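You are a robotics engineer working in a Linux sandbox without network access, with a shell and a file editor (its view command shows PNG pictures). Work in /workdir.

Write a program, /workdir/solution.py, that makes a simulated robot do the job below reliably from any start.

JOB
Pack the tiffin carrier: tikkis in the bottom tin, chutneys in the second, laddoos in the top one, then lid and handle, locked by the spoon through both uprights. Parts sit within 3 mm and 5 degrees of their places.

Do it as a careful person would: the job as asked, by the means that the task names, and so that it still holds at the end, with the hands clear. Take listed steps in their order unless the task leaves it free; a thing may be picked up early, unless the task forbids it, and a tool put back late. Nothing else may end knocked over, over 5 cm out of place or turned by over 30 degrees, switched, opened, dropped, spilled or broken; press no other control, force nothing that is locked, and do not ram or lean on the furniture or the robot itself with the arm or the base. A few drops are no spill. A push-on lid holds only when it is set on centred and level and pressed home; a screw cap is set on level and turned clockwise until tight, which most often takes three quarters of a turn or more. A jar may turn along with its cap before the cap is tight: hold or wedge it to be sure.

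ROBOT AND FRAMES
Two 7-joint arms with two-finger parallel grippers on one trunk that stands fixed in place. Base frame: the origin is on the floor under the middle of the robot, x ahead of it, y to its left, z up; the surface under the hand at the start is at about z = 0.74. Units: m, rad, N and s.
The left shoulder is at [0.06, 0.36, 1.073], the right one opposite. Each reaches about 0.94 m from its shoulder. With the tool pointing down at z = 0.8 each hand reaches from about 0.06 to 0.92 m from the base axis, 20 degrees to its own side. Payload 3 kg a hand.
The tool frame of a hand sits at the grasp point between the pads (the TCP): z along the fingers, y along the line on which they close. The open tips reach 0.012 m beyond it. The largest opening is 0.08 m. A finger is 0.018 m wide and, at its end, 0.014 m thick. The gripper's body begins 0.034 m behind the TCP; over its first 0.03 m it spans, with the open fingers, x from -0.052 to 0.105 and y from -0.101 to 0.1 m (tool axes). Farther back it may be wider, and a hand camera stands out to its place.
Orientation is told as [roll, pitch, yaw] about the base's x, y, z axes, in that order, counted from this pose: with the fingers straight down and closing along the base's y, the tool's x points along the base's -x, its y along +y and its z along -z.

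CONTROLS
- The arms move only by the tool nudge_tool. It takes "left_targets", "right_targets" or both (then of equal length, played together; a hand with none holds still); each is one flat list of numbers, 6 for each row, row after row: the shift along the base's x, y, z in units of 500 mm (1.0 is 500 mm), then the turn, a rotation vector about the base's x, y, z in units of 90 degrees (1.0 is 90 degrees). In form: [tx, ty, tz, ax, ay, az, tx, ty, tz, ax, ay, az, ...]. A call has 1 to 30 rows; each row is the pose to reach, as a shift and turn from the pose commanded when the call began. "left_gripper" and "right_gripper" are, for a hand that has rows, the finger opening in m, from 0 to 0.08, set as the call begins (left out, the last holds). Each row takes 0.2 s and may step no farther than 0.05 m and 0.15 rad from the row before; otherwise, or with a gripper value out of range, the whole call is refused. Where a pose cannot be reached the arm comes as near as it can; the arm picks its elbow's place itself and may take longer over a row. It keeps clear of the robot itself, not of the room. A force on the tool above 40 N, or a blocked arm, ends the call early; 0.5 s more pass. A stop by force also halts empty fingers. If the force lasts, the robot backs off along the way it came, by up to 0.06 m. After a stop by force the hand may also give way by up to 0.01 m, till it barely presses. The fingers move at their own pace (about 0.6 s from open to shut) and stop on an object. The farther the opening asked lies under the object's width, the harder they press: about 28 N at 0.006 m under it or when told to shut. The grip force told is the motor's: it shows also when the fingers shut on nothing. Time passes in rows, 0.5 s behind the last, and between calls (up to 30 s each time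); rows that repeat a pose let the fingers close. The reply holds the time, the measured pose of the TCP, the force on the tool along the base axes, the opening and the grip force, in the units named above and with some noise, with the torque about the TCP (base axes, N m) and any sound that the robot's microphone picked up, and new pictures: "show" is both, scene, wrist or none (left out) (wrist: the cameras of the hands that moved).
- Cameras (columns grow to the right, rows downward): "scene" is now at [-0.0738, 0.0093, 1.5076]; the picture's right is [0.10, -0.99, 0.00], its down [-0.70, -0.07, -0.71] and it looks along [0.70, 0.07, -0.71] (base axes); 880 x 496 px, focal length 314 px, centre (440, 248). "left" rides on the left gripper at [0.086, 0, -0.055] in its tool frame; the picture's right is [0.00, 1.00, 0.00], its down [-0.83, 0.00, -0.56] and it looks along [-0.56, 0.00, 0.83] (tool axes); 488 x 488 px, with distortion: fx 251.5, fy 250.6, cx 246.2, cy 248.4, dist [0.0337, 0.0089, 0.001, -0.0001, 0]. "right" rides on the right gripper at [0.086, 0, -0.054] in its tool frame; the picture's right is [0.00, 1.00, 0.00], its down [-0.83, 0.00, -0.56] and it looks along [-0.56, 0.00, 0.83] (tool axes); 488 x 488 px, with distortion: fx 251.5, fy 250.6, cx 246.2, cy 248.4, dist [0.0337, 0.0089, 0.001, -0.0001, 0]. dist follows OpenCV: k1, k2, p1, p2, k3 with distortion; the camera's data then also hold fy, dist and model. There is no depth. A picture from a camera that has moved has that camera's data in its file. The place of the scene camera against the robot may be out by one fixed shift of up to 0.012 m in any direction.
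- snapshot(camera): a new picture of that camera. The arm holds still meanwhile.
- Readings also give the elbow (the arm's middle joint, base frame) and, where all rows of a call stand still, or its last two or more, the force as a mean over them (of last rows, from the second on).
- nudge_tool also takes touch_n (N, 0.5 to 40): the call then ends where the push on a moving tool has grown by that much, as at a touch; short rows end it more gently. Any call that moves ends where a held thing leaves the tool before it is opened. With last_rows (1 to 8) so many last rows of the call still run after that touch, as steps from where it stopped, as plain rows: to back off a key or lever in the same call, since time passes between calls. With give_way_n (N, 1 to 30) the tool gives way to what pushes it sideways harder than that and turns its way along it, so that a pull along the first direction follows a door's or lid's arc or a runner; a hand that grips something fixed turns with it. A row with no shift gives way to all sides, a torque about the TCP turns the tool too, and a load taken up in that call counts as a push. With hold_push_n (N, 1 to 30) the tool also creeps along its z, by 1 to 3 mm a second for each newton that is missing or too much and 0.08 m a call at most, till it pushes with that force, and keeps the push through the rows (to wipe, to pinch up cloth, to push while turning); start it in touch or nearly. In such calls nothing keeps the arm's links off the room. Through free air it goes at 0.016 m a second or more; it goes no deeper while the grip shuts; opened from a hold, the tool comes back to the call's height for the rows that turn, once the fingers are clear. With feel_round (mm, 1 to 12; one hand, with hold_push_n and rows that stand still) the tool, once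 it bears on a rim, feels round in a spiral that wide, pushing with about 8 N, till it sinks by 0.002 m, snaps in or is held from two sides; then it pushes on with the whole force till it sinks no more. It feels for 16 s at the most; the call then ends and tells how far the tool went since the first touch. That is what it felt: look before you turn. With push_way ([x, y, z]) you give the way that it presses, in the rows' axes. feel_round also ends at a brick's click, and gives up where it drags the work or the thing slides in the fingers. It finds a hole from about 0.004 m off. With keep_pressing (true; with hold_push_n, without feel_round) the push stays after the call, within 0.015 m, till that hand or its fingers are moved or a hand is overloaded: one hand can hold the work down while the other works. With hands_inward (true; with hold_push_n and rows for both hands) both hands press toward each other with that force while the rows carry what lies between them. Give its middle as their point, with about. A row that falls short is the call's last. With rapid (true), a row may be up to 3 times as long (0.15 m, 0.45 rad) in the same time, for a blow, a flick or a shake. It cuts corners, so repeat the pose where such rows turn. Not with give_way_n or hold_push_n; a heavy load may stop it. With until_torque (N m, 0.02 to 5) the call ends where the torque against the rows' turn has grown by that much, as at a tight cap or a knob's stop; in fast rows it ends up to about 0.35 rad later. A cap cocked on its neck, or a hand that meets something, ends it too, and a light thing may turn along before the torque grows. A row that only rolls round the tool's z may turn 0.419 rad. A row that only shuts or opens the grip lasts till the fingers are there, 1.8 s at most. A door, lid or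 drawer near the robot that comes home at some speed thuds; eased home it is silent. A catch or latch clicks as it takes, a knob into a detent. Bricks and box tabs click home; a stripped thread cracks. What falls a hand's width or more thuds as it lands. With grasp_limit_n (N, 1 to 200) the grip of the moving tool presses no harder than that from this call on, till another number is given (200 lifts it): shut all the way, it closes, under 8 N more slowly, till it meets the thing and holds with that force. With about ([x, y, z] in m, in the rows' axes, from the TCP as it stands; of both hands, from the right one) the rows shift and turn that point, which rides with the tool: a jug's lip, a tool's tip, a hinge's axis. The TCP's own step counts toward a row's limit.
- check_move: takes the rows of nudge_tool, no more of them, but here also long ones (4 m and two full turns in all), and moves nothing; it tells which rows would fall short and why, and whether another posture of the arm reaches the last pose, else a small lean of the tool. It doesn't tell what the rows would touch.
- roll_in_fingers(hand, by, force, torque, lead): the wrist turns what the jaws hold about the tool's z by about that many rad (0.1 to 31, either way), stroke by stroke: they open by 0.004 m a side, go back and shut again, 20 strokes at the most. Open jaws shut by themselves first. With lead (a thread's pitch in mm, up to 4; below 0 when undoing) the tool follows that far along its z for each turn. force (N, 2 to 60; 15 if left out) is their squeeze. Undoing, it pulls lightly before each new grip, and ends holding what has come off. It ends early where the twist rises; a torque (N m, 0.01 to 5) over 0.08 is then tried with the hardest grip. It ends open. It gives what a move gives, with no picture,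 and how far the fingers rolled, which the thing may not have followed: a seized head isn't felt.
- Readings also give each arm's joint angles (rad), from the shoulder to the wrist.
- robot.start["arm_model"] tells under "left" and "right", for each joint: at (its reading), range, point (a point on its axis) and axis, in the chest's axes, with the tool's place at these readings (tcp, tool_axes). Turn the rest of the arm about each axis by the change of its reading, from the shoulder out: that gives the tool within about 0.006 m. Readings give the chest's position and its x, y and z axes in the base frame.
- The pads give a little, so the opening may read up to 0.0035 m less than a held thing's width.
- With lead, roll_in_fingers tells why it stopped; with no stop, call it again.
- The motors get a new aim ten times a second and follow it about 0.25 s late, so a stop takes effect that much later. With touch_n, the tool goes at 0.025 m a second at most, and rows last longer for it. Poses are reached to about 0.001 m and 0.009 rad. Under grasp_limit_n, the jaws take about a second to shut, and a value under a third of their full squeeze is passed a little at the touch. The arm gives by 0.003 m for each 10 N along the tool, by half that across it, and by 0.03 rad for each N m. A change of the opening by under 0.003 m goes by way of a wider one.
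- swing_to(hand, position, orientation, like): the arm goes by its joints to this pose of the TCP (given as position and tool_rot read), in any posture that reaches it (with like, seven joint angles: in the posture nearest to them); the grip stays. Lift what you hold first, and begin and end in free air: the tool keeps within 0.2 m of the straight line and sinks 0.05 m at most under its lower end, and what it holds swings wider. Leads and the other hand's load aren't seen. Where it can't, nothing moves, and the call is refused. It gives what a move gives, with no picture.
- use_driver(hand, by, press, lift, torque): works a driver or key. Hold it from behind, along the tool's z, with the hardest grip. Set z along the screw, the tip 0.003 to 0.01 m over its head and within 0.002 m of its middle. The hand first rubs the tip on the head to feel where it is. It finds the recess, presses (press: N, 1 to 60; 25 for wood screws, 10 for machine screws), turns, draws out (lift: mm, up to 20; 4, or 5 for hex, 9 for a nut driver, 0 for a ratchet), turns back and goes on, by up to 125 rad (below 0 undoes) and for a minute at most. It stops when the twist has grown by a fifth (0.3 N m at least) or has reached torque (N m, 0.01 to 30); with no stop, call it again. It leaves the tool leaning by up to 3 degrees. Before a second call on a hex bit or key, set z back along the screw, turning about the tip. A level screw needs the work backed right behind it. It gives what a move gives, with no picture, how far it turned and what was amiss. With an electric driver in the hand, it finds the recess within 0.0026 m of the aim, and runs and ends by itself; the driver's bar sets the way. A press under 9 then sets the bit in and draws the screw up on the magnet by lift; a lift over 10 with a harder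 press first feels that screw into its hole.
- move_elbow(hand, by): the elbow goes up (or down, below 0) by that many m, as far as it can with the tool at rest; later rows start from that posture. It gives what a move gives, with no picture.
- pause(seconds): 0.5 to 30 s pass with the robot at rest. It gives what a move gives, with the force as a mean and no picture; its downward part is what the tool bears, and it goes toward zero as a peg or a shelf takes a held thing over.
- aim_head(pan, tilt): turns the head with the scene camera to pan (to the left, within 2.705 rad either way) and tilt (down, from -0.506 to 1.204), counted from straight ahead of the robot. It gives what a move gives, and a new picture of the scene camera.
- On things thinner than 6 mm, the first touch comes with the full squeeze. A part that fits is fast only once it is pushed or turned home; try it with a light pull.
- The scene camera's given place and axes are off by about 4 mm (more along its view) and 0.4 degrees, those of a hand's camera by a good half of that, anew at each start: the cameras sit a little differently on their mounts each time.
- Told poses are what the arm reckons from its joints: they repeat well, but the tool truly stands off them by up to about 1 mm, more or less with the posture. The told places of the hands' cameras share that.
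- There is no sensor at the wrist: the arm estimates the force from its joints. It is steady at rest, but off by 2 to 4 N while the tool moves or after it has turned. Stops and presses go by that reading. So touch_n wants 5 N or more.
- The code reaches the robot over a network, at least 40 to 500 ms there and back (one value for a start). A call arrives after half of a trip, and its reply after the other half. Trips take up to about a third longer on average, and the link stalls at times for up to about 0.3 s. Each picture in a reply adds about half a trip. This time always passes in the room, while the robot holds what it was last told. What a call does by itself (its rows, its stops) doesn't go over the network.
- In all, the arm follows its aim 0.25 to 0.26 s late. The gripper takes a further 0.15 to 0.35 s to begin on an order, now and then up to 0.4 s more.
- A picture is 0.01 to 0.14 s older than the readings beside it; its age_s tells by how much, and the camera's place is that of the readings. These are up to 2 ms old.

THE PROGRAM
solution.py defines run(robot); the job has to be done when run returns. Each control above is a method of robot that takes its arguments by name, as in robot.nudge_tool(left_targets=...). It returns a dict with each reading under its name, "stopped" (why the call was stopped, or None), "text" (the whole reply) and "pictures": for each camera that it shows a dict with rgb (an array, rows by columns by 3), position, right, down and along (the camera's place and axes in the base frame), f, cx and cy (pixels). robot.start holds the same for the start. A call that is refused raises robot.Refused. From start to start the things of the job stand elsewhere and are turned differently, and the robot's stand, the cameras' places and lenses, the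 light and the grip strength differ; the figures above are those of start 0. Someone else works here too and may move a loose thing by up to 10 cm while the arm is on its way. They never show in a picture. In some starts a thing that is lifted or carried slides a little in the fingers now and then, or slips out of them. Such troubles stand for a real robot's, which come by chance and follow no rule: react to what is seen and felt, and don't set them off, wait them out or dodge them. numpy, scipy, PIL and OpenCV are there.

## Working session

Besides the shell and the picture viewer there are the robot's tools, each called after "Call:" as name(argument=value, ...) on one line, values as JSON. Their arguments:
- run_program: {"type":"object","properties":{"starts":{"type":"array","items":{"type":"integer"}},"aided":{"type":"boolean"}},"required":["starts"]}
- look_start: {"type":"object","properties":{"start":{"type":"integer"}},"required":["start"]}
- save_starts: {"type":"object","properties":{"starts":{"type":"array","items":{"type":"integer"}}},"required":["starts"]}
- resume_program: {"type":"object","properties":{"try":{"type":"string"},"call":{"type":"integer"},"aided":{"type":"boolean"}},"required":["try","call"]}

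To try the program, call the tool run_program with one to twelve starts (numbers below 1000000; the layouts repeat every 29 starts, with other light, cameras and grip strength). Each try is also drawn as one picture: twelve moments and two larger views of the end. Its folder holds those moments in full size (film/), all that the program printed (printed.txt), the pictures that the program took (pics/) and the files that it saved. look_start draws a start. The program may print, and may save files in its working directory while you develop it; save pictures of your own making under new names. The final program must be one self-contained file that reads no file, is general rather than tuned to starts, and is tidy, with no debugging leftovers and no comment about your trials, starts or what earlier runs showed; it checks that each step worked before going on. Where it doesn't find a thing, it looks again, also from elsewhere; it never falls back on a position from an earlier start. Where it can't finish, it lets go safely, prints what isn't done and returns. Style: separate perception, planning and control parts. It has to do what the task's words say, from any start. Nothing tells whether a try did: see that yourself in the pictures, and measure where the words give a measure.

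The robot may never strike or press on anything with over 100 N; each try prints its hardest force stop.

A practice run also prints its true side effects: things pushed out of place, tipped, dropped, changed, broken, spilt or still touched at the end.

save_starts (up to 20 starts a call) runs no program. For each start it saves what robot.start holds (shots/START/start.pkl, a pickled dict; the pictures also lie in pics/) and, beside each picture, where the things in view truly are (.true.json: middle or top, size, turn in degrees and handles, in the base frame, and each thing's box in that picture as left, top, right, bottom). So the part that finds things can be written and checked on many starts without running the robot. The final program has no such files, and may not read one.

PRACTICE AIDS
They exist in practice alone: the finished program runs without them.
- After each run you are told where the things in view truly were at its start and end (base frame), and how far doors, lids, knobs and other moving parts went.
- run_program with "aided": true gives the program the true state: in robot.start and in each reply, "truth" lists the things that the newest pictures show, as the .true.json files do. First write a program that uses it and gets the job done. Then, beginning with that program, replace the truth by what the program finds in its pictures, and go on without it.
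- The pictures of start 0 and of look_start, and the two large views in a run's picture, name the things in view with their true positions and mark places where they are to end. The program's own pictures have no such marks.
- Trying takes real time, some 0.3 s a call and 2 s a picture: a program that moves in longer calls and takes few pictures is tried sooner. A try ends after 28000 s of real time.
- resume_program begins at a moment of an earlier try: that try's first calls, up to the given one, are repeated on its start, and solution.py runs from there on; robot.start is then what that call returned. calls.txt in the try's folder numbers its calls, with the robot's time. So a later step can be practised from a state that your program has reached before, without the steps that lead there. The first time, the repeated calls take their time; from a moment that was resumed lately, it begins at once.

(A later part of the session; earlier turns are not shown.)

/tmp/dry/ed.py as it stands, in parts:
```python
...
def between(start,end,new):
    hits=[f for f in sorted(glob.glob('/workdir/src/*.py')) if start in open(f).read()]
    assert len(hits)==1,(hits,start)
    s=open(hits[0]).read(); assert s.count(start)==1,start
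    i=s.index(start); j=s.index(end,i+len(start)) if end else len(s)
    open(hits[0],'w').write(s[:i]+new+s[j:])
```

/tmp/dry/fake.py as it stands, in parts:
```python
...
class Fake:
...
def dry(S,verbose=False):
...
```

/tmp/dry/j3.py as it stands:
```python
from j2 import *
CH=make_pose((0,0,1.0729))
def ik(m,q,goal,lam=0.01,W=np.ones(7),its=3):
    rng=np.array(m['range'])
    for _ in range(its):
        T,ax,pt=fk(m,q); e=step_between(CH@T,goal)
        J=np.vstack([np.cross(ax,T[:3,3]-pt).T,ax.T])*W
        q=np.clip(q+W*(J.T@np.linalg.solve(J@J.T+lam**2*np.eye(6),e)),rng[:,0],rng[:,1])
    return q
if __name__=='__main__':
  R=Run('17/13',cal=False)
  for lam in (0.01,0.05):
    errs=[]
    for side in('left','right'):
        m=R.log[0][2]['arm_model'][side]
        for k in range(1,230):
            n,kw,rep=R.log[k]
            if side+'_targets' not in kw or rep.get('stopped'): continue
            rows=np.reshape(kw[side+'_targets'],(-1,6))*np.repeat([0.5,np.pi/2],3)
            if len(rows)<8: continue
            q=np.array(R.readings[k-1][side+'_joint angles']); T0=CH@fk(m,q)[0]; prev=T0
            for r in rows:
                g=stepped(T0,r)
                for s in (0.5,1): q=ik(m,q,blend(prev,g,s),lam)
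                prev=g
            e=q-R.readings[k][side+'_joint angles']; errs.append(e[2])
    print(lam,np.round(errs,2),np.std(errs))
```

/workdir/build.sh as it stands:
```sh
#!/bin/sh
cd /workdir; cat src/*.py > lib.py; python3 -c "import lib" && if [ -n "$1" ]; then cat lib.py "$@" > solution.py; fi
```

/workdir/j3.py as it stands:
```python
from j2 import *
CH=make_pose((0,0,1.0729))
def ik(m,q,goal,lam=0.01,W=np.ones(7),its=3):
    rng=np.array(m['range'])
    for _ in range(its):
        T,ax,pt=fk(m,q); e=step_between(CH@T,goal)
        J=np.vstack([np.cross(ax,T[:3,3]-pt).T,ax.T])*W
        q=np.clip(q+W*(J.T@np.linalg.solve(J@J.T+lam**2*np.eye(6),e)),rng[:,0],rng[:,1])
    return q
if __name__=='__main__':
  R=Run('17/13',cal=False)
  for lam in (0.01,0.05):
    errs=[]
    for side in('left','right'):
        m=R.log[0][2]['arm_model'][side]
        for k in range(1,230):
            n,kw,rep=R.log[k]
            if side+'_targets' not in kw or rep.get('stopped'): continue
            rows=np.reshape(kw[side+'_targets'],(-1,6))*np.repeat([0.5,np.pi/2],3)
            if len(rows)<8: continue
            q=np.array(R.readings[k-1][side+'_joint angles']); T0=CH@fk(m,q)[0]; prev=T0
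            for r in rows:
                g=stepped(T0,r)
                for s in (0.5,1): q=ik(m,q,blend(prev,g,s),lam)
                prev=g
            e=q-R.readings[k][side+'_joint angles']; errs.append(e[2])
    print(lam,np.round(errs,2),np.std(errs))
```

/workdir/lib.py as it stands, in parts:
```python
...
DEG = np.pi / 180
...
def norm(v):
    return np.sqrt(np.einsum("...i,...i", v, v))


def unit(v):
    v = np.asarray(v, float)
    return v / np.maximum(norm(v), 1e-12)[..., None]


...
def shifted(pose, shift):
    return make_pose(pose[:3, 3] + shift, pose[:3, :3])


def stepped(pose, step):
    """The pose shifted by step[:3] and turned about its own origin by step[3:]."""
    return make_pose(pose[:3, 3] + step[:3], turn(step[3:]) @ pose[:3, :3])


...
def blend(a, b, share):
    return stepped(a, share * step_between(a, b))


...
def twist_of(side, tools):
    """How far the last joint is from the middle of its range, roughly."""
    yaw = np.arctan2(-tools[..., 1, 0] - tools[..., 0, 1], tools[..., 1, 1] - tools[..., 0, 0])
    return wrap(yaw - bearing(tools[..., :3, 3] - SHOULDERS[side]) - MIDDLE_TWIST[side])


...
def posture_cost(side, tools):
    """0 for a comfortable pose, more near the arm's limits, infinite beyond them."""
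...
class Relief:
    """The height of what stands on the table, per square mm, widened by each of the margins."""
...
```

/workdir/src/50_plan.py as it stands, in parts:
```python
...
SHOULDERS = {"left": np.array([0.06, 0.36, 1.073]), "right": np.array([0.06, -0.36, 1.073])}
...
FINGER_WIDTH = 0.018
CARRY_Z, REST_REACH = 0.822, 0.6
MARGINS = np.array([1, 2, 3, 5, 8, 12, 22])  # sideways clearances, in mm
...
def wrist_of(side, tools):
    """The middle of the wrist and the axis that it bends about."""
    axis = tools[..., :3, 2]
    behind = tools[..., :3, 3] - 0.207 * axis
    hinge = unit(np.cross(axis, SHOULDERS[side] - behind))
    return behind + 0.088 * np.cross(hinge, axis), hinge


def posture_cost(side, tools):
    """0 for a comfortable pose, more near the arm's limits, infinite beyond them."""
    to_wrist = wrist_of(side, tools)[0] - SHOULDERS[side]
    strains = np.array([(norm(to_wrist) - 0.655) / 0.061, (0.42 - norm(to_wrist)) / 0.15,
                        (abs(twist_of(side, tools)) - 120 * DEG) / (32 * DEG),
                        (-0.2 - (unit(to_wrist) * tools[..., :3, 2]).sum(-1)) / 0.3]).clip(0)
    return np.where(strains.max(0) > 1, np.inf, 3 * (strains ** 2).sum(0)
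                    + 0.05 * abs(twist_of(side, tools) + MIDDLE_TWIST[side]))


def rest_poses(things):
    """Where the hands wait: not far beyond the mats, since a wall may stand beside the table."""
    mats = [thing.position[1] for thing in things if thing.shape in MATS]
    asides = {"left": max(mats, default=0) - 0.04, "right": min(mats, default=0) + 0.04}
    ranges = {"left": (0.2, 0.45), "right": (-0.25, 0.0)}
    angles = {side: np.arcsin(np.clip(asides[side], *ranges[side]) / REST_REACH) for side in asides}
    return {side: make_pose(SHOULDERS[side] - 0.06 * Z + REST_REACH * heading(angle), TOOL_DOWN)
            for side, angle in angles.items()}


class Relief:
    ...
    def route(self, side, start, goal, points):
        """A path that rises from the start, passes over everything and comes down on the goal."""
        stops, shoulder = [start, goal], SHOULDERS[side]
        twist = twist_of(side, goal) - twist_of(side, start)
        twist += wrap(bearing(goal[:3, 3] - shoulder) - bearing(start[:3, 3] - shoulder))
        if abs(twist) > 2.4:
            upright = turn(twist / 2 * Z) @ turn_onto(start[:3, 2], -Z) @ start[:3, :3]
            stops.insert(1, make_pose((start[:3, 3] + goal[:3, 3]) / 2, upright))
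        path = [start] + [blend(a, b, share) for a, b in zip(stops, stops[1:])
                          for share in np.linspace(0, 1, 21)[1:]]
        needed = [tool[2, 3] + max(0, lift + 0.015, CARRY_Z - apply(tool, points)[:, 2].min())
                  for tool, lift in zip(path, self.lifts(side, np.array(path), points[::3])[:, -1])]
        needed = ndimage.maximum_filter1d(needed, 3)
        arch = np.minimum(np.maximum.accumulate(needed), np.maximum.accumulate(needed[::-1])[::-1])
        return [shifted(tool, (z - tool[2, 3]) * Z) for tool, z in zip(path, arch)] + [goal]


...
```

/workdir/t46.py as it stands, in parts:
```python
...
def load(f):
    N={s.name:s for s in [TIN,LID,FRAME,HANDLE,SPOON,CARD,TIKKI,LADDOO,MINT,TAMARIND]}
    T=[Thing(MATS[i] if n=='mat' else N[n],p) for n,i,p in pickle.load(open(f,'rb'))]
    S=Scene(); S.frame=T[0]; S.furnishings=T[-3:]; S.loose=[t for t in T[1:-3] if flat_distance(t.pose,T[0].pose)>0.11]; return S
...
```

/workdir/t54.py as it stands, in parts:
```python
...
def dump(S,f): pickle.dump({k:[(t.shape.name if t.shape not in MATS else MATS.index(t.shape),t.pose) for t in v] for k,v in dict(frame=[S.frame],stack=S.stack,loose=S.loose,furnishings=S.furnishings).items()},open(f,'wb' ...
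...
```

```bash
cd /workdir && sed -n 1,340p src/70_job.py
```

```text
# ============================================================================
# Control: looking, taking and putting down
# ============================================================================

# Per stop: x, the left hand's y, the right hand's y, z, and how many degrees the hands turn in.
SURVEY = [(0.56, 0.17, -0.32, 1.10, 0), (0.56, 0.40, -0.10, 1.10, 0), (0.56, 0.60, 0.12, 1.10, 0),
          (0.68, 0.50, 0.0, 1.02, 0), (0.68, 0.25, -0.22, 1.02, 0)]
SIDE_SURVEY = [(0.77, 0.28, -0.13, 1.02, 70), (0.77, 0.55, -0.34, 1.02, 70),
               (0.57, 0.55, -0.36, 1.00, 40), (0.55, 0.30, -0.12, 1.00, 40)]
WIDE_OPEN = 0.08


class Hold:
    """A thing in a hand."""

    def __init__(self, arm, thing, plan):
        self.arm, self.thing, self.plan = arm, thing, plan
        self.origin, self.in_hand = thing.pose, inverse(arm.aim) @ thing.pose
        self.way_back = []  # tool poses to pass before the thing is free to be lifted

    def points(self):
        return np.vstack([hand_points(self.plan.grip.width),
                          apply(self.in_hand, self.thing.shape.skin[::7])])

    def tool_for(self, pose, above=0.0):
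        return shifted(pose @ inverse(self.in_hand), above * Z)

    def is_firm(self):
        width = self.plan.grip.width
        return 0.7 * width - 0.0008 < self.arm.opening < width + 0.006

    def check(self, *views, blockers=()):
        """Makes sure that the thing is still held, and measures how it lies in the fingers."""
        shape = self.thing.shape
        require(self.is_firm(), f"the {shape.name} is not in the fingers")
        if views:
            tool = self.arm.pose if shape is SPOON else views[0].tool
            in_hand = fit_in_hand(shape, self.in_hand, tool, views, blockers)
            require(in_hand is not None, f"the {shape.name} lies amiss in the fingers")
            self.in_hand, self.thing.pose = in_hand, tool @ in_hand

    def look(self):
        """Checks the hold in the hand's own picture, unless that cannot tell how the thing lies."""
        view, shape = self.arm.look(), self.thing.shape
        unclear = shape is SPOON or shape.tint and tilt_of(self.origin) > DEG
        self.check(*[] if unclear else [view])
        return view


class Worker:
    """The robot at the table: what it knows of the scene, and its basic skills."""

    def __init__(self, robot):
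        self.rig, self.scene, self.hold = Rig(robot), Scene(), None
        self.shunned = []  # tool poses at which something went wrong

    def relief(self, *left_out):
        return Relief(self.scene.besides(*left_out), self.shunned)

    def survey(self, stops):
        """Looks over the whole table with both hands' cameras and finds everything anew."""
        views = {arm: [] for arm in self.rig.arms.values()}
        for x, left_y, right_y, z, inward in stops:
            self.rig.go_both({arm: make_pose((x, y, z), turn(yaw * DEG * Z) @ TOOL_DOWN)
                              for arm, y, yaw in zip(views, (left_y, right_y), (-inward, inward))})
            for arm in views:
                views[arm].append(arm.look())
        for arm in views:
            if not arm.mount_error.any():
                arm.mount_error = calibrate_mount(views[arm])
        __import__("pickle").dump({a.side: a.mount_error for a in views}, open("mount.pkl", "wb"))  # DBG
        require(self.scene.find_all(sum(views.values(), [])), "the frame is not to be seen")
        print("scene", [(t.shape.name, t.position.round(3).tolist(), round(tilt_of(t.pose) / DEG)) for t in self.scene.things])  # DBG

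    def refind(self, thing, views, spread):
        held = [self.hold.thing] if self.hold else []
        shaded = thing in self.scene.packed
        require(follow(thing, views, self.scene.blockers(thing) + held, spread, shaded),
                f"the {thing.shape.name} is not where it was")

    def look_at(self, arm, target, distance, depression, **choices):
        tool = viewpoint(self.relief(), arm.side, target, distance, depression * DEG, **choices)
        require(tool is not None, f"the {arm.side} hand finds no place to look from")
        self.travel(arm, tool, WIDE_OPEN)
        return arm.look(with_readings=bool(self.hold))

    def travel(self, arm, goal, opening=None, stay_above=False):
        """Brings a hand, with what it holds, over everything to a pose or to above it."""
        hold = self.hold if self.hold and self.hold.arm is arm else None
        points = hold.points() if hold else hand_points(max(arm.opening, opening or 0))
        path = self.relief(hold and hold.thing).route(arm.side, arm.aim, goal, points)
        arm.go(*path[:-1] if stay_above else path, opening=opening)

    def retire(self, arm):
        """Brings an arm to its side of the table, and its elbow up."""
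        rest = rest_poses(self.scene.furnishings)[arm.side]
        if arm.miss(rest) > 0.02:
            self.travel(arm, rest, WIDE_OPEN)
        if abs(arm.swivel - REST_SWIVEL) > 0.2:
            arm.straighten()

    def call_on(self, side):
        """Gives one arm the table, in a good posture; the other goes to its side."""
        for arm in sorted(self.rig.arms.values(), key=lambda arm: arm.side == side):
            if arm.side != side or abs(arm.swivel) > 0.55:
                self.retire(arm)
        return self.rig.arms[side]

    def grip(self, thing, plan):
        """Shuts the fingers on a thing, after a last look at it."""
        name = thing.shape.name
        require(plan, f"no hand can bring the {name} to its place")
        arm, grip = self.call_on(plan.side), plan.grip
        print("take", thing.shape.name, plan.side, "cost", round(plan.cost, 1), "lean", round(tilt_of(grip.tool @ make_pose((0, 0, 0), TOOL_DOWN)) / DEG), "raised", round(plan.raised * 1e3, 1), "drop", round(plan.drop * 1e3, 1))  # DBG
        thing.pose = spun(thing.pose, plan.spin)
        self.travel(arm, backed_off(thing.pose @ grip.tool, 0.075), max(0.05, grip.opening))
        self.refind(thing, [arm.look()], LYING if thing.shape.tint else STANDING)
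        tool = shifted(thing.pose @ grip.tool, plan.raised * Z)
        arm.go(backed_off(tool, 0.04), opening=grip.opening)
        require(arm.feel(tool) < 0.003, f"the fingers met something on their way to the {name}")
        if plan.raised > 0.0055:  # a thing that lies so flat is pinched with the tips on the ground
            arm.feel(shifted(tool, -0.004 * Z), touch=5, stride=0.001)
        self.hold = Hold(arm, thing, plan)
        arm.fingers(0, grip.force)
        print("width", arm.opening, arm.reading("finger_force"))  # DBG
        self.hold.check()
        return self.hold

    def take(self, thing, plan):
        """Grips a thing and lifts it a little."""
        hold = self.grip(thing, plan)
        hold.arm.go(shifted(hold.arm.aim, 0.03 * Z), stride=0.02)
        hold.look()
        return hold

    def let_go(self, *way_out):
        """Opens the fingers just enough and draws the hand back, upward if no way is given."""
        hold, arm = self.hold, self.hold.arm
        if hold.is_firm():
            hold.thing.pose = arm.pose @ hold.in_hand
        self.hold = None
        arm.fingers(min(max(hold.plan.grip.release, arm.opening + 0.004, 0.011), WIDE_OPEN))
        arm.go(*way_out or [backed_off(arm.aim, 0.075)], stride=0.025)

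    def move(self, thing, goals, **choices):
        """Carries a thing to one of some poses in the open. Gives the arm, or None if none can."""
        plan = plan_transfer(self.relief(thing), thing, goals, **choices)
        if not plan:
            return None
        hold = self.take(thing, plan)
        goal = shifted(spun(goals[plan.goal], plan.goal_spin), plan.drop * Z)
        self.travel(hold.arm, hold.tool_for(goal, 0.04))
        hold.look()
        require(hold.arm.feel(hold.tool_for(goal, 0.02), hold.tool_for(goal, -0.0005)) < 0.007,
                f"something lies where the {thing.shape.name} was to go")
        self.let_go()
        return hold.arm

    def slide(self, thing, goal, most_cost=np.inf):
        """Draws a thing a few mm along what it stands on. Tells whether a hand could get at it."""
        grips = GRIPS[thing.shape] + SHALLOW_GRIPS.get(thing.shape, [])
        plan = plan_transfer(self.relief(thing), thing, [thing.pose], grips=grips)
        if within_reach := bool(plan) and plan.cost < most_cost:
            hold = self.grip(thing, plan)
            print("slide", thing.shape.name, ((goal[:3, 3] - thing.position) * 1e3).round(1))  # DBG
            hold.arm.feel(shifted(hold.arm.aim, (goal[:3, 3] - thing.position) * (1, 1, 0)))
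            self.let_go()
        return within_reach

    def put_back(self):
        """Returns what is held to where it was taken from, and lets go of it in any case."""
        if hold := self.hold:
            try:
                self.rig.call("pause", seconds=1.0)
                if hold.is_firm() and hold.way_back:
                    require(hold.arm.feel(*hold.way_back) < 0.005, "the way back is blocked")
                if hold.is_firm() and hold.arm.miss(hold.tool_for(hold.origin)) > 0.006:
                    self.travel(hold.arm, hold.tool_for(hold.origin, 0.03))
                    hold.arm.feel(hold.tool_for(hold.origin))
            finally:
                self.let_go()

    def make_safe(self):
        """Empties the hands and brings them to their sides, as far as that can be done."""
        arms = sorted(self.rig.arms.values(), key=lambda arm: -arm.aim[2, 3])
        for step in [self.put_back] + [partial(self.retire, arm) for arm in 2 * arms]:
            try:
                step()
            except Trouble as trouble:
                print(f"Trouble while making safe: {trouble}")


# ============================================================================
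# The job
# ============================================================================

MOST_SETBACKS = 7  # in a row, without any progress between them
MOST_CORRECTIONS = 5  # of the food's places, per tin
OFF, FAR_OFF = 0.0028, 0.005  # food that lies far off its place takes the room of the next piece


class Job(Worker):
    """Packs the carrier step by step, and goes on from whatever state a setback has left."""

    def __init__(self, robot):
        super().__init__(robot)
        self.filled, self.corrections = 0, 0

    def loose(self, shape):
        things = self.scene.loose_ones(shape)
        require(things, f"a {shape.name} is not to be seen")
        return things

    # ---- checking the carrier

    def inspect(self):
        """Measures the frame, its topmost part and the food in that, from three sides."""
        scene, frame, part = self.scene, self.scene.frame, self.scene.arrived()
        nearer = min(self.rig.arms.values(), key=lambda arm: flat_distance(arm.aim, frame.pose))
        arm, target = self.call_on(nearer.side), seat(frame, max(1, len(scene.stack)))[:3, 3]
        sides = np.arange(25, 56, 10) * DEG * (1 if arm.pose[1, 0] < 0 else -1)
        views = [self.look_at(arm, frame.position + 0.1 * Z, 0.26, 48, azimuths=sides),
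                 self.look_at(arm, target, 0.22, 80, azimuths=AHEAD),
                 self.look_at(arm, frame.position + 0.1 * Z, 0.26, 48, azimuths=-sides)]
        top = part if part and part.shape is not SPOON else [frame, *scene.stack][-1]
        if top is frame:
            self.refind(frame, views, STANDING_FLAT)
            frame.pose = levelled(frame.pose, TABLE_Z)
            return
        self.refind(top, views, spread_of())
        require(scene.find_uprights(views, top), "the frame is not where it was")
        if part and part.shape is SPOON:
            found = find_on_stack(scene, views)
            require(found, "the spoon is not in the uprights")
            part.pose = found[0].pose
        if not part and self.filled < len(scene.stack) <= len(MENU):
            scene.count_packed(Overlay(views))

    def refind_carrier(self, view):
        """Measures the carrier's top again in one view; the rest of it goes along."""
        scene = self.scene
        top = [scene.frame, *scene.stack][-1]
        before = top.pose
        self.refind(top, [view], STANDING_FLAT)
        shift, top.pose = top.position - before[:3, 3], before
        require(norm(shift) < 0.006, "the carrier has moved")
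        scene.move_carrier(shifted(scene.frame.pose, shift * (1, 1, 0)))

    # ---- the frame, the tins and the lid

    def stand_frame(self):
        """Moves the empty frame to where both arms reach it, with its uprights left and right."""
        scene = self.scene
        stand = Thing(FRAME, frame_stand(scene))
        self.make_room(stand)
        if stand.pose is not scene.frame.pose:
            require(self.move(scene.frame, [stand.pose]), "no hand can move the frame")
            scene.frame.pose = stand.pose
            self.make_room(stand)
        self.inspect()

    def make_room(self, stand):
        """Moves aside the food that would be under the carrier, or out of reach behind it."""
        for food in self.scene.loose:
            if food.shape.tint and is_hemmed_in(food, stand, self.scene.furnishings):
                self.park(food, stand)

    def stack_vessel(self, shape):
        """Lowers a tin, or the lid, between the uprights onto the stack."""
        scene, level = self.scene, len(self.scene.stack)
        plans = {thing: plan_transfer(self.relief(thing), thing, [seat(scene.frame, level)],
                                      sides=("left", "right")) for thing in self.loose(shape)}
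        vessel = scene.arrived() or min(plans, key=lambda thing: (
            plans[thing].cost - 1000 * max(0, thing.position[2] - MAT_Z - 0.003)
            if plans[thing] else np.inf))
        hold = self.take(vessel, plans[vessel])
        arm = hold.arm

        def over_seat(height, toward_middle=0.001):
            goal = spun(seat(scene.frame, level), hold.plan.goal_spin)
            off = [scene.frame, *scene.stack][-1].position[:2] - goal[:2, 3]
            goal[:2, 3] += unit(off) * max(0, norm(off) - toward_middle)
            return hold.tool_for(goal, height)

        clear = UPRIGHT_TOP - level * TIN_PITCH + 0.015
        self.travel(arm, over_seat(clear) @ make_pose(hold.in_hand[:3, 3] * (0, 1.7, 0)))
        self.refind_carrier(hold.look())
        arm.go(over_seat(clear))
        require(arm.feel(over_seat(0.011)) < 0.002, f"the {shape.name} caught on its way down")
        for toward_middle in (0.001, 0.0):
            hold.look()
            arm.go(over_seat(0.009, toward_middle))
            if arm.feel(over_seat(-0.001, toward_middle)) < 0.0035:
                self.let_go(shifted(arm.aim, 0.10 * Z))
                return vessel
            arm.go(over_seat(0.011))
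        raise Trouble(f"the {shape.name} does not go home")

    def centre_vessel(self):
        """Draws the top tin, or the lid, to the frame's middle if it sits off it."""
        scene = self.scene
        for _ in range(2):
            if (flat_distance(scene.stack[-1].pose, scene.frame.pose) > 0.0024
                    and self.slide(scene.stack[-1], scene.frame.pose)):
                self.inspect()

    # ---- the food

    def park(self, food, *keep_free):
        """Sets a piece of food down in a free place, as upright as it can. Tells whether it did."""
        scene, tilt = self.scene, tilt_of(food.pose)
        leans = [SELF_RIGHTING] + [lean for lean in HALF_WAY_UP if lean < tilt - 35 * DEG]
        choices = [(lean, keep_free) for lean in leans]
        if tilt > DEG:
            choices.append((tilt, [food, *keep_free]))
        for lean, taken in choices:
            if arm := self.move(food, parking_places(scene, food, lean, taken), most_drop=0.004,
                                grips=GRIPS[food.shape] + RESCUE_GRIPS[food.shape]):
                break
        else:
            return False
        if food in scene.packed:
            scene.packed.remove(food)
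            scene.loose.append(food)
        scene.lay_flat(food)
        views = [arm.look(), self.look_at(arm, food.position, 0.2, 45)]
        found = find_food(Overlay(views), {food.shape: 1}, MAT_Z, scene.blockers(food),
                          ~away_from([food], 0.02))
        require(found, f"the {food.shape.name} is not where it was put")
        food.pose = found[0].pose
        scene.rest(food)
        return True

    def draw_carrier(self, shift):
        """Draws the carrier over the table by the rim of its top tin."""
        scene, tin = self.scene, self.scene.stack[-1]
        before = tin.pose
        require(self.slide(tin, shifted(before, shift)), "no hand can get at the carrier")
        tin.pose = before
```

```bash
cd /workdir && sed -n 340,650p src/70_job.py; cat fake.py
```

```text
        tin.pose = before
        scene.move_carrier(shifted(scene.frame.pose, shift))
        self.inspect()

    def bring_out(self, food, *keep_free):
        """Parks a piece of food; if the carrier hems it in, that is drawn aside meanwhile."""
        frame = self.scene.frame
        if not self.park(food, *keep_free) and 0.07 < flat_distance(food.pose, frame.pose) < 0.14:
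            shift = side_step(self.scene, food)
            self.draw_carrier(shift)
            self.park(food, Thing(FRAME, shifted(frame.pose, -shift)))
            self.draw_carrier(-shift)

    def plan_packing(self, food):
        """The free places for a piece of food, in the top tin's own axes, and a way there."""
        places = food_places(self.scene, food)
        goals = [self.scene.tin_floor() @ place for place in places]
        grips = GRIPS[food.shape] + RESCUE_GRIPS[food.shape] * (food in self.scene.packed)
        return places, plan_transfer(self.relief(food), food, goals, most_drop=0.032, grips=grips)

    def next_food(self):
        """The piece to pack next: from right to left, but one that must be parked may wait."""
        pieces = sorted(self.loose(self.scene.lacking()[0]),
                        key=lambda food: (not lies_on_another(food), food.position[1]))
        for food in pieces:
            if lies_on_another(food) or goes_straight_in(food, self.plan_packing(food)[1]):
                return food
        return pieces[0]

    def pack(self, food):
        """Puts a piece of food in a free one of its places in the top tin."""
        scene, useless_places = self.scene, []
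        places, plan = self.plan_packing(food)
        require(places, f"there is no room for the {food.shape.name} in the tin")
        for most_cost in (EASY, np.inf, np.inf, np.inf):
            if goes_straight_in(food, plan, most_cost):
                break
            if plan:
                self.park(food)
            else:
                if tilt_of(food.pose) <= DEG:
                    useless_places.append(Thing(food.shape, food.pose))
                self.bring_out(food, *useless_places)
            places, plan = self.plan_packing(food)
        hold = self.take(food, plan)
        arm, place = hold.arm, spun(places[plan.goal], plan.goal_spin)

        def way_in():
            goal = scene.tin_floor() @ place
            tool = hold.tool_for(goal)
            tool[2, 3] = max(tool[2, 3], (goal @ plan.grip.tool)[2, 3] + plan.raised + plan.drop)
            gate = self.relief(food).gate(arm.side, tool, hand_points(plan.grip.release))
            return gate, shifted(tool, 0.03 * Z), shifted(tool, 0.0005 * Z)

        self.travel(arm, shifted(way_in()[0], 0.04 * Z), stay_above=True)
        above = arm.pose
        self.refind_carrier(hold.look())
        gate, over, tool = way_in()
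        arm.go(gate, stride=0.025)
        require(arm.feel(over, tool) < 0.008, f"the {food.shape.name} met something in the tin")
        self.let_go(over, gate, make_pose((*gate[:2, 3], above[2, 3]), gate[:3, :3]))
        food.pose = scene.tin_floor() @ place
        if food in scene.loose:
            scene.loose.remove(food)
            scene.packed.append(food)
        view = arm.look()
        self.refind_carrier(view)
        self.refind(food, [view], LYING)

    def correct_food(self, tolerance):
        """Moves one piece that lies off its place in the tin. Tells whether it did."""
        if self.corrections >= MOST_CORRECTIONS:
            return False
        for food in self.scene.packed:
            floor = self.scene.tin_floor()
            goal = min((floor @ place for place in food_places(self.scene, food)),
                       key=partial(flat_distance, food.pose), default=food.pose)
            toppled, off = tilt_of(food.pose) > DEG, flat_distance(goal, food.pose)
            most_cost = 15 if off < FAR_OFF else np.inf
            self.corrections += toppled or off > tolerance
            if toppled:
                if self.park(food):
                    return True
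            elif tolerance < off < 0.01 and self.slide(food, goal, most_cost):
                return True
            elif off > FAR_OFF and self.plan_packing(food)[1]:
                self.pack(food)
                return True
        return False

    def fill_tin(self):
        """Packs the top tin until a close look finds all its food in place."""
        scene = self.scene
        while True:
            if self.correct_food(OFF):
                self.inspect()
            elif not scene.lacking():
                break
            else:
                while scene.lacking() and not self.correct_food(FAR_OFF):
                    self.pack(self.next_food())
                self.inspect()
        self.filled, self.corrections = self.filled + 1, 0

    # ---- the handle and the spoon

    def tip_up(self, handle):
        """Rights a toppled handle: the fingertips draw its plate's upper edge round the lower."""
        plan = plan_transfer(self.relief(handle), handle, [handle.pose], grips=EDGE_TOUCHES)
        require(plan, "no hand can get at the toppled handle")
        arm, pose = self.call_on(plan.side), spun(handle.pose, plan.spin)
        touch = pose @ plan.grip.tool
        self.travel(arm, shifted(touch, 0.012 * Z), 0.0)
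        arm.feel(shifted(touch, -0.005 * Z), touch=5, stride=0.002)
        width = 2 * PLATE_HALF * pose[:3, 1]
        arc = turn(np.outer(ticks(0, 80, 8) * DEG, -pose[:3, 0])) @ width - width - 0.0035 * Z
        arm.feel(*[shifted(arm.aim, shift) for shift in arc], touch=25, stride=0.004)
        arm.go(shifted(arm.aim, 0.05 * Z - 0.012 * pose[:3, 2]), stride=0.015)

    def fit_handle(self, shape):
        """Lowers the handle's slots over the tips of the uprights."""
        if tilt_of(self.loose(shape)[0].pose) > 70 * DEG:
            self.tip_up(self.loose(shape)[0])
            self.make_safe()
            self.survey(SURVEY)
        scene, handle = self.scene, self.loose(shape)[0]
        goal = seat(scene.frame, len(scene.stack))
        hold = self.take(handle, plan_transfer(self.relief(handle), handle, [goal]))
        arm, tips = hold.arm, Thing(FRAME_TOP, scene.frame.pose)

        def over_tips(along, across, height):
            pose = tips.pose @ make_pose((along, across, UPRIGHT_TOP + height))
            return hold.tool_for(spun(pose, hold.plan.goal_spin))

        self.travel(arm, over_tips(0, 0.032, 0.012))
        views = []
        for across in (0.032, -0.032):
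            arm.go(over_tips(0, across, 0.012), stride=0.02)
            views.append(hold.look())
            views[-1].blockers = [Thing(HANDLE, handle.pose)]
        require(follow(tips, views, scene.stack, spread_of(0.006, 0.001, 1e-4, 1e-4)),
                "the uprights are not where they were")
        home = SEAT_HEIGHTS[len(scene.stack)] - UPRIGHT_TOP
        for along in (0, 0.0013, -0.0013):
            arm.go(over_tips(along, 0, 0.006), stride=0.02)
            if arm.feel(over_tips(along, 0, home), touch=7, stride=0.0025) < 0.004:
                self.let_go()
                return handle
            arm.go(over_tips(along, 0, 0.006), stride=0.02)
            hold.look()
        raise Trouble("the handle does not go over the uprights")

    def take_spoon(self, spoon):
        """Grips the spoon next to its bowl, after laying it on the rests if that is needed."""
        scene = self.scene
        nearly_home = seat(scene.frame, len(scene.stack)) @ make_pose(-0.03 * X)

        def plan():
            return plan_transfer(self.relief(spoon), spoon, [nearly_home], sides=("right",))

        if scene.arrived():
            return self.grip(spoon, plan())
        if not plan() and self.move(spoon, [spoon_place(scene)], grips=SPOON_MIDDLE_GRIPS):
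            views = [self.look_at(self.call_on("right"), spoon.position, 0.2, angle, azimuths=AHEAD)
                     for angle in (70, 40)]
            self.refind(spoon, views, [0.006, 0.006, 0.003, 0.002, 0.05, 0.05])
        return self.take(spoon, plan())

    def thread_spoon(self, shape):
        """Threads the spoon through both uprights while the left hand's camera watches."""
        scene, spoon = self.scene, self.loose(shape)[0]
        tips, begun = Thing(FRAME_TOP, scene.frame.pose), bool(scene.arrived())
        hold = self.take_spoon(spoon)
        arm, left = hold.arm, self.rig.arms["left"]

        def tip_at(along, rise=0.0):
            """The tool pose for a place of the tip; a rise tilts the stem about the other hole."""
            pivot = -np.sign(along) * UPRIGHT_X
            stem = make_pose(pivot * X, turn(rise / (pivot - along) * Y))
            return hold.tool_for(tips.pose @ stem @ make_pose((along - pivot - STEM_HALF) * X),
                                 HOLE_Z - STEM_HEIGHT / 2)

        def measure(*views):
            """Measures the spoon against the holes. Gives how far the uprights have moved."""
            before = apply(tips.pose, HOLE_Z * Z)
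            across, yaw = (0.01, 0.02) if len(views) > 1 else (2e-5, 1e-4)
            require(follow(tips, views, scene.stack, [0.01, across, 0.003, 1e-4, 1e-3, yaw]),
                    "the uprights are not where they were")
            hold.check(*views, blockers=[tips, *scene.stack])
            print("tip", (apply(inverse(tips.pose) @ spoon.pose, (STEM_HALF, 0, 0.0015 - HOLE_Z)) * 1e3).round(1), arm.reading("force"))  # DBG
            return norm(apply(tips.pose, HOLE_Z * Z) - before)

        def watch(distance, depression, aside, last):
            """A view from the left hand, clear of the right one on its way to a last pose."""
            way = [apply(blend(arm.aim, last, share), HAND_BODY) for share in np.linspace(0, 1, 5)]
            return self.look_at(left, apply(tips.pose, (-0.035, 0, HOLE_Z)), distance, depression,
                                azimuths=bearing(-tips.pose[:3, 1]) - np.array(aside) * DEG,
                                keep_from=np.vstack(way))

        if begun:
            hold.way_back = [arm.aim]
            arm.feel(tip_at(min(scene.tip_of(spoon), UPRIGHT_X - 0.012)))
        else:
            self.travel(arm, tip_at(-UPRIGHT_X - 0.025))
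            hold.way_back = [arm.aim]
        spoon.pose = arm.aim @ hold.in_hand
        measure(watch(0.24, 50, (25, 35, 45), arm.aim),
                watch(0.21, 17, (10, 20, 30), tip_at(UPRIGHT_X + 0.006)))
        for upright in (-UPRIGHT_X, UPRIGHT_X)[begun:]:
            for rise in (0, -0.0016, 0.0016, -0.003, 0.003):
                arm.feel(tip_at(upright - 0.012), tip_at(upright - 0.006))
                measure(left.look(with_readings=True))
                arm.go(tip_at(upright - 0.005, rise))
                short = arm.feel(tip_at(upright + 0.003, rise))
                if measure(left.look(with_readings=True)) < 0.0015 and short < 0.0015:
                    break
            else:
                raise Trouble("the spoon does not go into the hole")
        arm.feel(tip_at(UPRIGHT_X + 0.006))
        self.let_go(shifted(arm.aim, 0.03 * Z))
        self.retire(left)
        return spoon

    def centre_spoon(self, spoon):
        """Pushes on an end of the spoon until its stem is centred in the frame."""
        scene, beyond, last = self.scene, 0.0, None
        for pushes in range(6):
            lacking = STEM_HALF - scene.tip_of(spoon)
            if abs(lacking) < (0.0018 if pushes < 3 else 0.0025):
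                return
            side, yaw, bowl = ("right", 0, BOWL_LENGTH) if lacking > 0 else ("left", np.pi, 0)
            beyond = beyond + min(abs(lacking), 0.002) if side == last else -0.0007
            along, last = beyond - STEM_HALF - bowl - FINGER_WIDTH / 2, side
            end = spun(seat(scene.frame, 5), yaw) @ make_pose((along, 0, 0.006), TOOL_DOWN)
            start = end @ make_pose((abs(lacking) + beyond + 0.008) * X)
            arm = self.call_on(side)
            self.travel(arm, start, 0.0)
            arm.feel(end)
            arm.go(start)
            self.inspect()
        raise Trouble("the spoon does not come to its place")

    # ---- the whole

    def add_part(self):
        """Brings the next part to the carrier, unless it is there already, and checks its seat."""
        scene = self.scene
        shape, part = STACK[len(scene.stack)], scene.arrived()
        if not (part and scene.is_seated(part)):
            if not part and scene.stack and scene.stack[-1].shape in (TIN, LID):
                self.centre_vessel()
            steps = {HANDLE: self.fit_handle, SPOON: self.thread_spoon}
            part = steps.get(shape, self.stack_vessel)(shape)
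            self.inspect()
            require(scene.is_seated(part), f"the {shape.name} is not seated")
        if shape is SPOON:
            self.centre_spoon(part)
        scene.loose.remove(part)
        scene.stack.append(part)
        scene.packed = []

    def carry_on(self, thorough):
        """Looks over the table and does what is left to do."""
        scene = self.scene
        self.survey(SURVEY + SIDE_SURVEY if thorough else SURVEY)
        if scene.stack or scene.arrived():
            self.inspect()
        else:
            self.stand_frame()
        while len(scene.stack) < len(STACK):
            if self.filled < len(scene.stack) <= len(MENU):
                self.fill_tin()
            self.add_part()

    def not_done(self):
        """The names of the things that are not yet in their places."""
        food = [shape for menu in MENU[self.filled:] for shape in menu for _ in menu[shape]]
        if self.filled < len(self.scene.stack) <= len(MENU):
            for piece in self.scene.packed:
                food.remove(piece.shape)
        return [shape.name for shape in food + STACK[len(self.scene.stack):]]

    def work(self):
        """Carries on after each setback for as long as that brings the job forward."""
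        setbacks, least_left = 0, len(self.not_done())
        while self.not_done() and setbacks < MOST_SETBACKS:
            try:
                self.carry_on(thorough=setbacks > 1)
            except (Trouble, ArithmeticError, LookupError, ValueError) as trouble:
                if not isinstance(trouble, Trouble): raise  # DBG
                print(f"Trouble: {trouble}")
                self.shunned += [arm.pose for arm in self.rig.arms.values()]
                if self.hold:
                    self.shunned.append(self.hold.tool_for(self.hold.origin))
                setbacks = 1 if len(self.not_done()) < least_left else setbacks + 1
                least_left = min(least_left, len(self.not_done()))
            finally:
                self.make_safe()


def run(robot):
    np.set_printoptions(suppress=True, linewidth=200)  # DBG
    job = Job(robot)
    globals().get("_prepare", id)(job)  # DBG
    job.work()
    if left := job.not_done():
        print(f"Not done; not in place: {', '.join(left)}")
    else:
        print("The carrier is packed and locked.")
"""dry run of the job on saved scenes with a perfect robot and perfect perception"""
import sys, lib, types, builtins
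from t3 import *
from j3 import ik,fk,CH
class Fake:
    class Refused(Exception): pass
    def __init__(s):
        s.start=startd(1); s.r={k:v for k,v in s.start.items()}; s.T={c:tool_of(s.r,c) for c in('left','right')}; s.n=0; s.bad=[]; s.lim=np.full(7,9.); s.sw=0; s.ey=s.wy=0; s.swings=0
    def nudge_tool(s,**k):
        s.n+=1
        for c in s.T:
            if c+'_targets' in k:
                rows=np.reshape(k[c+'_targets'],(-1,6))*np.repeat([.5,np.pi/2],3); assert len(rows)<=30
                P=[s.T[c]]+[stepped(s.T[c],r) for r in rows]
                for a,b in zip(P,P[1:]):
                    d=step_between(a,b); assert norm(d[:3])<=.05 and norm(d[3:])<=.15
                m=s.start['arm_model'][c]; q=np.array(s.r[c+'_joint angles']); worst=0
                for a,b in zip(P,P[1:]):
                    if abs(a-b).max()<1e-6: continue
                    q=ik(m,ik(m,q,blend(a,b,.5),its=1),b); F,ax,pt=fk(m,q); worst=max(worst,norm((CH@F)[:3,3]-b[:3,3]))
                    rng=np.array(m['range']); s.lim=np.minimum(s.lim,np.minimum(q-rng[:,0],rng[:,1]-q)); s.sw=max(s.sw,abs(np.arcsin(ax[3][2]))/DEG)
                    if c=='right': s.ey=min(s.ey,pt[3][1]); s.wy=min(s.wy,pt[4][1],b[1,3])
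                if worst>0.002: s.bad.append((s.n,c,round(worst,3)))
                s.r[c+'_joint angles']=q
                s.T[c]=T=P[-1]; s.r[c+'_position']=T[:3,3]; s.r[c+'_tool_rot']=Rotation.from_matrix(T[:3,:3]@TOOL_DOWN).as_euler('xyz')
            if c+'_gripper' in k:
                w=k[c+'_gripper']; h=s.job.hold
                s.r[c+'_width']=h.plan.grip.width if w==0 and h else w; s.r[c+'_finger_force']=10
        return {**s.r,'stopped':None}
    def swing_to(s,hand,like,**k):
        s.swings+=1; s.r[hand+'_joint angles']=ik(s.start['arm_model'][hand],np.array(like),s.T[hand],its=8); return {**s.r,'stopped':None}
    def pause(s,**k): return {**s.r,'stopped':None}
def dry(S,verbose=False):
    out=[]
    def pr(*a):
        if a[0]=='take': out.append(f"{a[1][:4]} {a[2][0]} c{a[4]} l{a[6]}"+(f" d{a[10]:.0f}" if a[10]>1 else ''))
        elif 'Trouble' in a[0] or a[0]=='slide' or verbose: out.append(' '.join(map(str,a)))
    lib.print=pr
    lib.Arm.look=lambda a,**k:types.SimpleNamespace(tool=a.pose,blockers=[])
    lib.follow=lambda *a:True; lib.fit_in_hand=lambda s,ih,*a:ih; lib.calibrate_mount=lambda v:np.ones(6); lib.Overlay=lambda *a:None
    lib.Scene.find_all=lambda s,v:True; lib.Scene.count_packed=lambda s,o:None
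    lib.find_on_stack=lambda s,v:[s.arrived()]
    r=Fake(); job=r.job=Job(r); job.scene=S
    lib.find_food=lambda o,c,z,k,where:[t for t in S.loose if t.shape in c and where[cells_of(t.position)]]
    feel=lib.Arm.feel
    def f2(a,*p,**k):
        if a.opening==0 and len(S.stack)==5: S.arrived().pose=seat(S.frame,5)
        return feel(a,*p,**k)
    for a in job.rig.arms.values(): a.feel=types.MethodType(f2,a)
    lib.MOST_SETBACKS=2; t0=time.time(); job.work()
    return f"{r.n} calls {time.time()-t0:.0f}s frame {S.frame.position[:2].round(3)} left {job.not_done()} short {r.bad} lim {r.lim.round(2)} sw {r.sw:.0f} elbow {r.ey:.2f} wrist {r.wy:.2f} wall {min(t.position[1] for t in S.furnishings)-0.545:.2f} swings {r.swings}\n   "+' | '.join(out)
if __name__=='__main__':
    for s in sys.argv[1:]: builtins.print(s,dry(load(f'scenes/{s}.pkl')),flush=True)
```

```bash
cd /workdir && cp -r src src_bak_1740 && python3 - <<'E'
import re
p='src/50_plan.py'; s=open(p).read()
s=s.replace('''def rest_poses(things):''','''def drawn_in(side, tool):
    """A tool pose moved toward the shoulder as far as it takes to bring it within reach."""
    to_wrist = wrist_of(side, tool)[0] - SHOULDERS[side]
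    return shifted(tool, min(0, WRIST_REACH - norm(to_wrist)) * unit(to_wrist * (1, 1, 0)))


def rest_poses(things):''')
s=s.replace("CARRY_Z, REST_REACH = 0.822, 0.6","CARRY_Z, REST_REACH, WRIST_REACH = 0.822, 0.6, 0.716")
s=s.replace('''np.array([(norm(to_wrist) - 0.655) / 0.061, (0.42 - norm(to_wrist)) / 0.15,''','''np.array([1 + (norm(to_wrist) - WRIST_REACH) / 0.061, (0.42 - norm(to_wrist)) / 0.15,''')
s=s.replace('''        path = [start] + [blend(a, b, share) for a, b in zip(stops, stops[1:])
                          for share in np.linspace(0, 1, 21)[1:]]
''','''        between = [drawn_in(side, blend(a, b, share)) for a, b in zip(stops, stops[1:])
                   for share in np.arange(20) / 20]
        path = [start, *between[1:], goal]
''')
open(p,'w').write(s)
E
./build.sh && grep -n '.\{101,\}' src/50_plan.py; ls scenes | head -40; (python3 fake.py 2 8 14 > o1.txt 2>&1 & python3 fake.py 20 26 3 > o2.txt 2>&1; wait); cut -c1-260 o1.txt o2.txt | grep -v '^  '
```

```text
0.pkl
1.pkl
10.pkl
11.pkl
12.pkl
13.pkl
14.pkl
15.pkl
16.pkl
17.pkl
18.pkl
19.pkl
2.pkl
20.pkl
21.pkl
22.pkl
23.pkl
24.pkl
25.pkl
26.pkl
27.pkl
28.pkl
3.pkl
4.pkl
5.pkl
6.pkl
7.pkl
8.pkl
9.pkl
2 294 calls 113s frame [0.652 0.146] left [] short [(156, 'right', np.float64(0.337)), (157, 'right', np.float64(0.473))] lim [1.42 0.   1.75 0.   1.47 0.1  0.49] sw 29 elbow -0.39 wrist -0.48 wall -0.71 swings 10
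8 282 calls 102s frame [0.64  0.204] left [] short [] lim [1.73 0.45 1.82 0.32 1.4  0.59 0.42] sw 29 elbow -0.37 wrist -0.38 wall -0.61 swings 8
14 260 calls 69s frame [0.648 0.122] left [] short [] lim [1.74 0.49 1.8  0.38 1.52 0.52 0.45] sw 26 elbow -0.39 wrist -0.45 wall -0.68 swings 7
20 257 calls 86s frame [0.634 0.08 ] left [] short [] lim [1.64 0.51 2.02 0.41 1.83 0.45 0.42] sw 23 elbow -0.39 wrist -0.54 wall -0.77 swings 5
26 264 calls 94s frame [0.616 0.084] left [] short [] lim [1.41 0.36 1.88 0.31 1.6  0.46 0.38] sw 24 elbow -0.38 wrist -0.49 wall -0.71 swings 5
3 270 calls 84s frame [0.624 0.112] left [] short [] lim [1.61 0.41 1.86 0.33 1.42 0.13 0.43] sw 25 elbow -0.39 wrist -0.48 wall -0.71 swings 8
```

```bash
cd /workdir && cat > fk2.py <<'E'
import fake, lib, builtins, pickle
from fake import *
orig=lib.Relief.route
log=[]
def route(self,side,start,goal,points):
    p=orig(self,side,start,goal,points)
    log.append((side,start,goal,p))
    return p
lib.Relief.route=route
on=Fake.nudge_tool
def nt(s,**k):
    q0={c:np.array(s.r[c+'_joint angles']) for c in s.T}
    r=on(s,**k)
    if s.bad:
        side,start,goal,p=log[-1]
        pickle.dump((side,start,goal,p,q0[side],s.start['arm_model'][side]),open('bad.pkl','wb')); builtins.print(s.bad); raise SystemExit
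    return r
Fake.nudge_tool=nt
dry(load('scenes/2.pkl'))
E
python3 fk2.py; cat > fk3.py <<'E'
from fake import *
import pickle
np.set_printoptions(suppress=True,linewidth=200)
side,start,goal,p,q,m=pickle.load(open('bad.pkl','rb'))
print(np.array(m['range']).T)
P=[start]+p
for a,b in zip(P,P[1:]):
    q=ik(m,ik(m,q,blend(a,b,.5),its=1),b); F,ax,pt=fk(m,q)
    tw=wrist_of(side,b)[0]-SHOULDERS[side]
    print(b[:3,3].round(3),b[:3,2].round(2),round(norm(tw),3),round(twist_of(side,b)/DEG),round(unit(tw)@b[:3,2],2),np.round(posture_cost(side,b),1),q.round(2),round(norm((CH@F)[:3,3]-b[:3,3]),3))
E
python3 fk3.py
```

```text
[(156, 'right', np.float64(0.337))]
[(156, 'right', np.float64(0.337)), (157, 'right', np.float64(0.49))]
[[-2.8623 -1.7279 -2.8623  0.1047 -2.8623 -0.576  -3.6477]
 [ 2.8623  1.7279  2.8623  3.0369  2.8623  3.1241  2.0769]]
[0.652 0.119 0.96 ] [ 0.02 -0.31 -0.95] 0.721 9 -0.33 inf [ 0.8   1.36 -0.06  0.1  -0.22  2.02 -0.91] 0.054
[0.652 0.089 0.963] [ 0.   -0.3  -0.95] 0.702 6 -0.33 2.4 [ 0.72  1.42 -0.04  0.1  -0.2   1.91 -0.88] 0.042
[0.651 0.059 0.966] [-0.01 -0.28 -0.96] 0.684 3 -0.33 1.3 [ 0.68  1.73 -0.06  0.1  -0.22  2.35 -0.92] 0.272
[0.651 0.029 0.969] [-0.02 -0.27 -0.96] 0.666 1 -0.34 0.7 [ 0.64  1.73 -0.06  0.1  -0.22  2.44 -0.88] 0.263
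[ 0.651 -0.001  0.971] [-0.03 -0.26 -0.97] 0.648 -2 -0.34 0.7 [ 0.6   1.73 -0.06  0.1  -0.22  2.51 -0.85] 0.254
[ 0.651 -0.032  0.974] [-0.04 -0.24 -0.97] 0.632 -5 -0.34 0.7 [ 0.56  1.73 -0.06  0.1  -0.23  2.58 -0.82] 0.245
[ 0.651 -0.062  0.977] [-0.04 -0.23 -0.97] 0.616 -7 -0.34 0.7 [ 0.52  1.73 -0.06  0.1  -0.23  2.63 -0.79] 0.236
[ 0.65  -0.092  0.98 ] [-0.05 -0.21 -0.98] 0.602 -9 -0.34 0.6 [ 0.48  1.73 -0.05  0.1  -0.24  2.68 -0.76] 0.227
[ 0.65  -0.122  0.982] [-0.05 -0.19 -0.98] 0.589 -11 -0.33 0.6 [ 0.43  1.73 -0.04  0.1  -0.24  2.72 -0.73] 0.219
[ 0.65  -0.152  0.985] [-0.06 -0.18 -0.98] 0.576 -14 -0.33 0.6 [ 0.38  1.73 -0.03  0.1  -0.24  2.74 -0.69] 0.214
[ 0.65  -0.182  0.988] [-0.06 -0.16 -0.99] 0.565 -16 -0.33 0.6 [ 0.31  1.73  0.01  0.1  -0.19  2.69 -0.55] 0.219
[ 0.649 -0.212  0.991] [-0.06 -0.14 -0.99] 0.555 -18 -0.33 0.6 [ 0.23  1.55  0.02  0.1   0.03  2.49 -0.13] 0.131
[ 0.649 -0.242  0.994] [-0.06 -0.12 -0.99] 0.547 -19 -0.32 0.5 [0.12 1.47 0.11 0.1  0.42 2.47 0.19] 0.082
[ 0.649 -0.272  0.996] [-0.06 -0.11 -0.99] 0.54 -21 -0.32 0.5 [ 0.03  1.73 -0.09  0.1   0.2   3.08 -0.18] 0.179
[ 0.649 -0.302  0.999] [-0.05 -0.09 -0.99] 0.534 -23 -0.32 0.5 [ 0.15  1.61 -0.07  0.1  -0.18  2.55 -0.57] 0.16
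[ 0.648 -0.332  1.002] [-0.05 -0.07 -1.  ] 0.53 -25 -0.31 0.4 [ 0.03  1.73 -0.22  0.1  -0.13  2.86 -0.44] 0.201
[ 0.648 -0.362  1.005] [-0.04 -0.06 -1.  ] 0.528 -26 -0.31 0.4 [-0.01  1.73 -0.08  0.1   0.04  2.86 -0.31] 0.202
[ 0.648 -0.392  1.007] [-0.03 -0.04 -1.  ] 0.527 -28 -0.3 0.4 [-0.01  1.63 -0.11  0.1  -0.13  2.58 -0.57] 0.178
[ 0.648 -0.422  1.01 ] [-0.02 -0.03 -1.  ] 0.528 -30 -0.29 0.3 [-0.06  1.73 -0.24  0.1  -0.15  2.77 -0.5 ] 0.212
[ 0.648 -0.453  1.013] [-0.01 -0.01 -1.  ] 0.53 -31 -0.29 0.3 [ 0.02  1.47 -0.31  0.1  -0.7   2.52 -1.26] 0.069
[ 0.647 -0.483  1.013] [ 0.  0. -1.] 0.533 -33 -0.28 0.2 [-0.26  1.72  0.2   0.1  -0.02  2.66  0.05] 0.234
[ 0.647 -0.483  1.013] [ 0.  0. -1.] 0.533 -33 -0.28 0.2 [-0.35  1.73 -0.13  0.1   0.09  2.89 -0.07] 0.23
```

```bash
cd /workdir && cat > fk2.py <<'E'
import fake, lib, builtins, pickle, traceback
from fake import *
on=Fake.nudge_tool
def nt(s,**k):
    T0=dict(s.T)
    r=on(s,**k)
    for c in s.T:
        if c+'_targets' in k:
            rows=np.reshape(k[c+'_targets'],(-1,6))*np.repeat([.5,np.pi/2],3)
            P=np.array([stepped(T0[c],x) for x in rows]); d=norm(wrist_of(c,P)[0]-SHOULDERS[c])
            if d.max()>0.712: builtins.print(s.n,c,d.max().round(4),d[-1].round(4),P[-1,:3,3].round(3),np.round(s.r[c+'_joint angles'],2)[3],[f.name for f in traceback.extract_stack()[4:-4]],flush=True)
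    return r
Fake.nudge_tool=nt
for a in sys.argv[1:]: builtins.print(a,dry(load(f'scenes/{a}.pkl')))
E
python3 fk2.py 2
```

```text
151 right 0.721 0.721 [0.652 0.119 0.957] 0.44 ['fill_tin', 'pack', 'travel', 'go']
152 right 0.7202 0.7147 [0.652 0.119 0.881] 0.68 ['fill_tin', 'pack', 'go']
153 right 0.7151 0.7151 [0.652 0.119 0.827] 0.67 ['fill_tin', 'pack', 'f2', 'feel']
154 right 0.7151 0.7151 [0.652 0.119 0.827] 0.67 ['fill_tin', 'pack', 'let_go']
155 right 0.721 0.721 [0.652 0.119 0.957] 0.46 ['fill_tin', 'pack', 'let_go', 'go']
156 right 0.7215 0.5302 [0.601 0.095 1.033] 0.1 ['fill_tin', 'inspect', 'look_at', 'travel', 'go']
157 right 0.7134 0.7132 [0.682 0.129 1.012] 0.72 ['fill_tin', 'inspect', 'look_at', 'travel', 'go']
158 right 0.7134 0.6473 [0.586 0.177 1.033] 1.37 ['fill_tin', 'inspect', 'look_at', 'travel', 'go']
2 294 calls 63s frame [0.652 0.146] left [] short [(156, 'right', np.float64(0.337)), (157, 'right', np.float64(0.473))] lim [1.42 0.   1.75 0.   1.47 0.1  0.49] sw 29 elbow -0.39 wrist -0.48 wall -0.71 swings 10
   fram l c0.8 l0 | tin l c0.0 l0 | tikk r c9.6 l11 d6 | tikk l c8.7 l11 d6 | tikk r c0.7 l11 | tikk l c10.0 l14 d5 | tikk r c5.4 l40 | tikk l c10.1 l14 d5 | tin l c0.1 l0 | mint l c7.3 l18 d4 | tama r c4.3 l36 | tama r c7.5 l18 d4 | tin l c0.1 l0 | ladd r c3.5 l27 | ladd r c4.5 l18 | ladd r c5.3 l18 d2 | ladd l c4.3 l18 d2 | lid l c0.7 l10 | hand r c0.5 l15 | spoo r c3.1 l16 | spoo r c0.5 l0
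```

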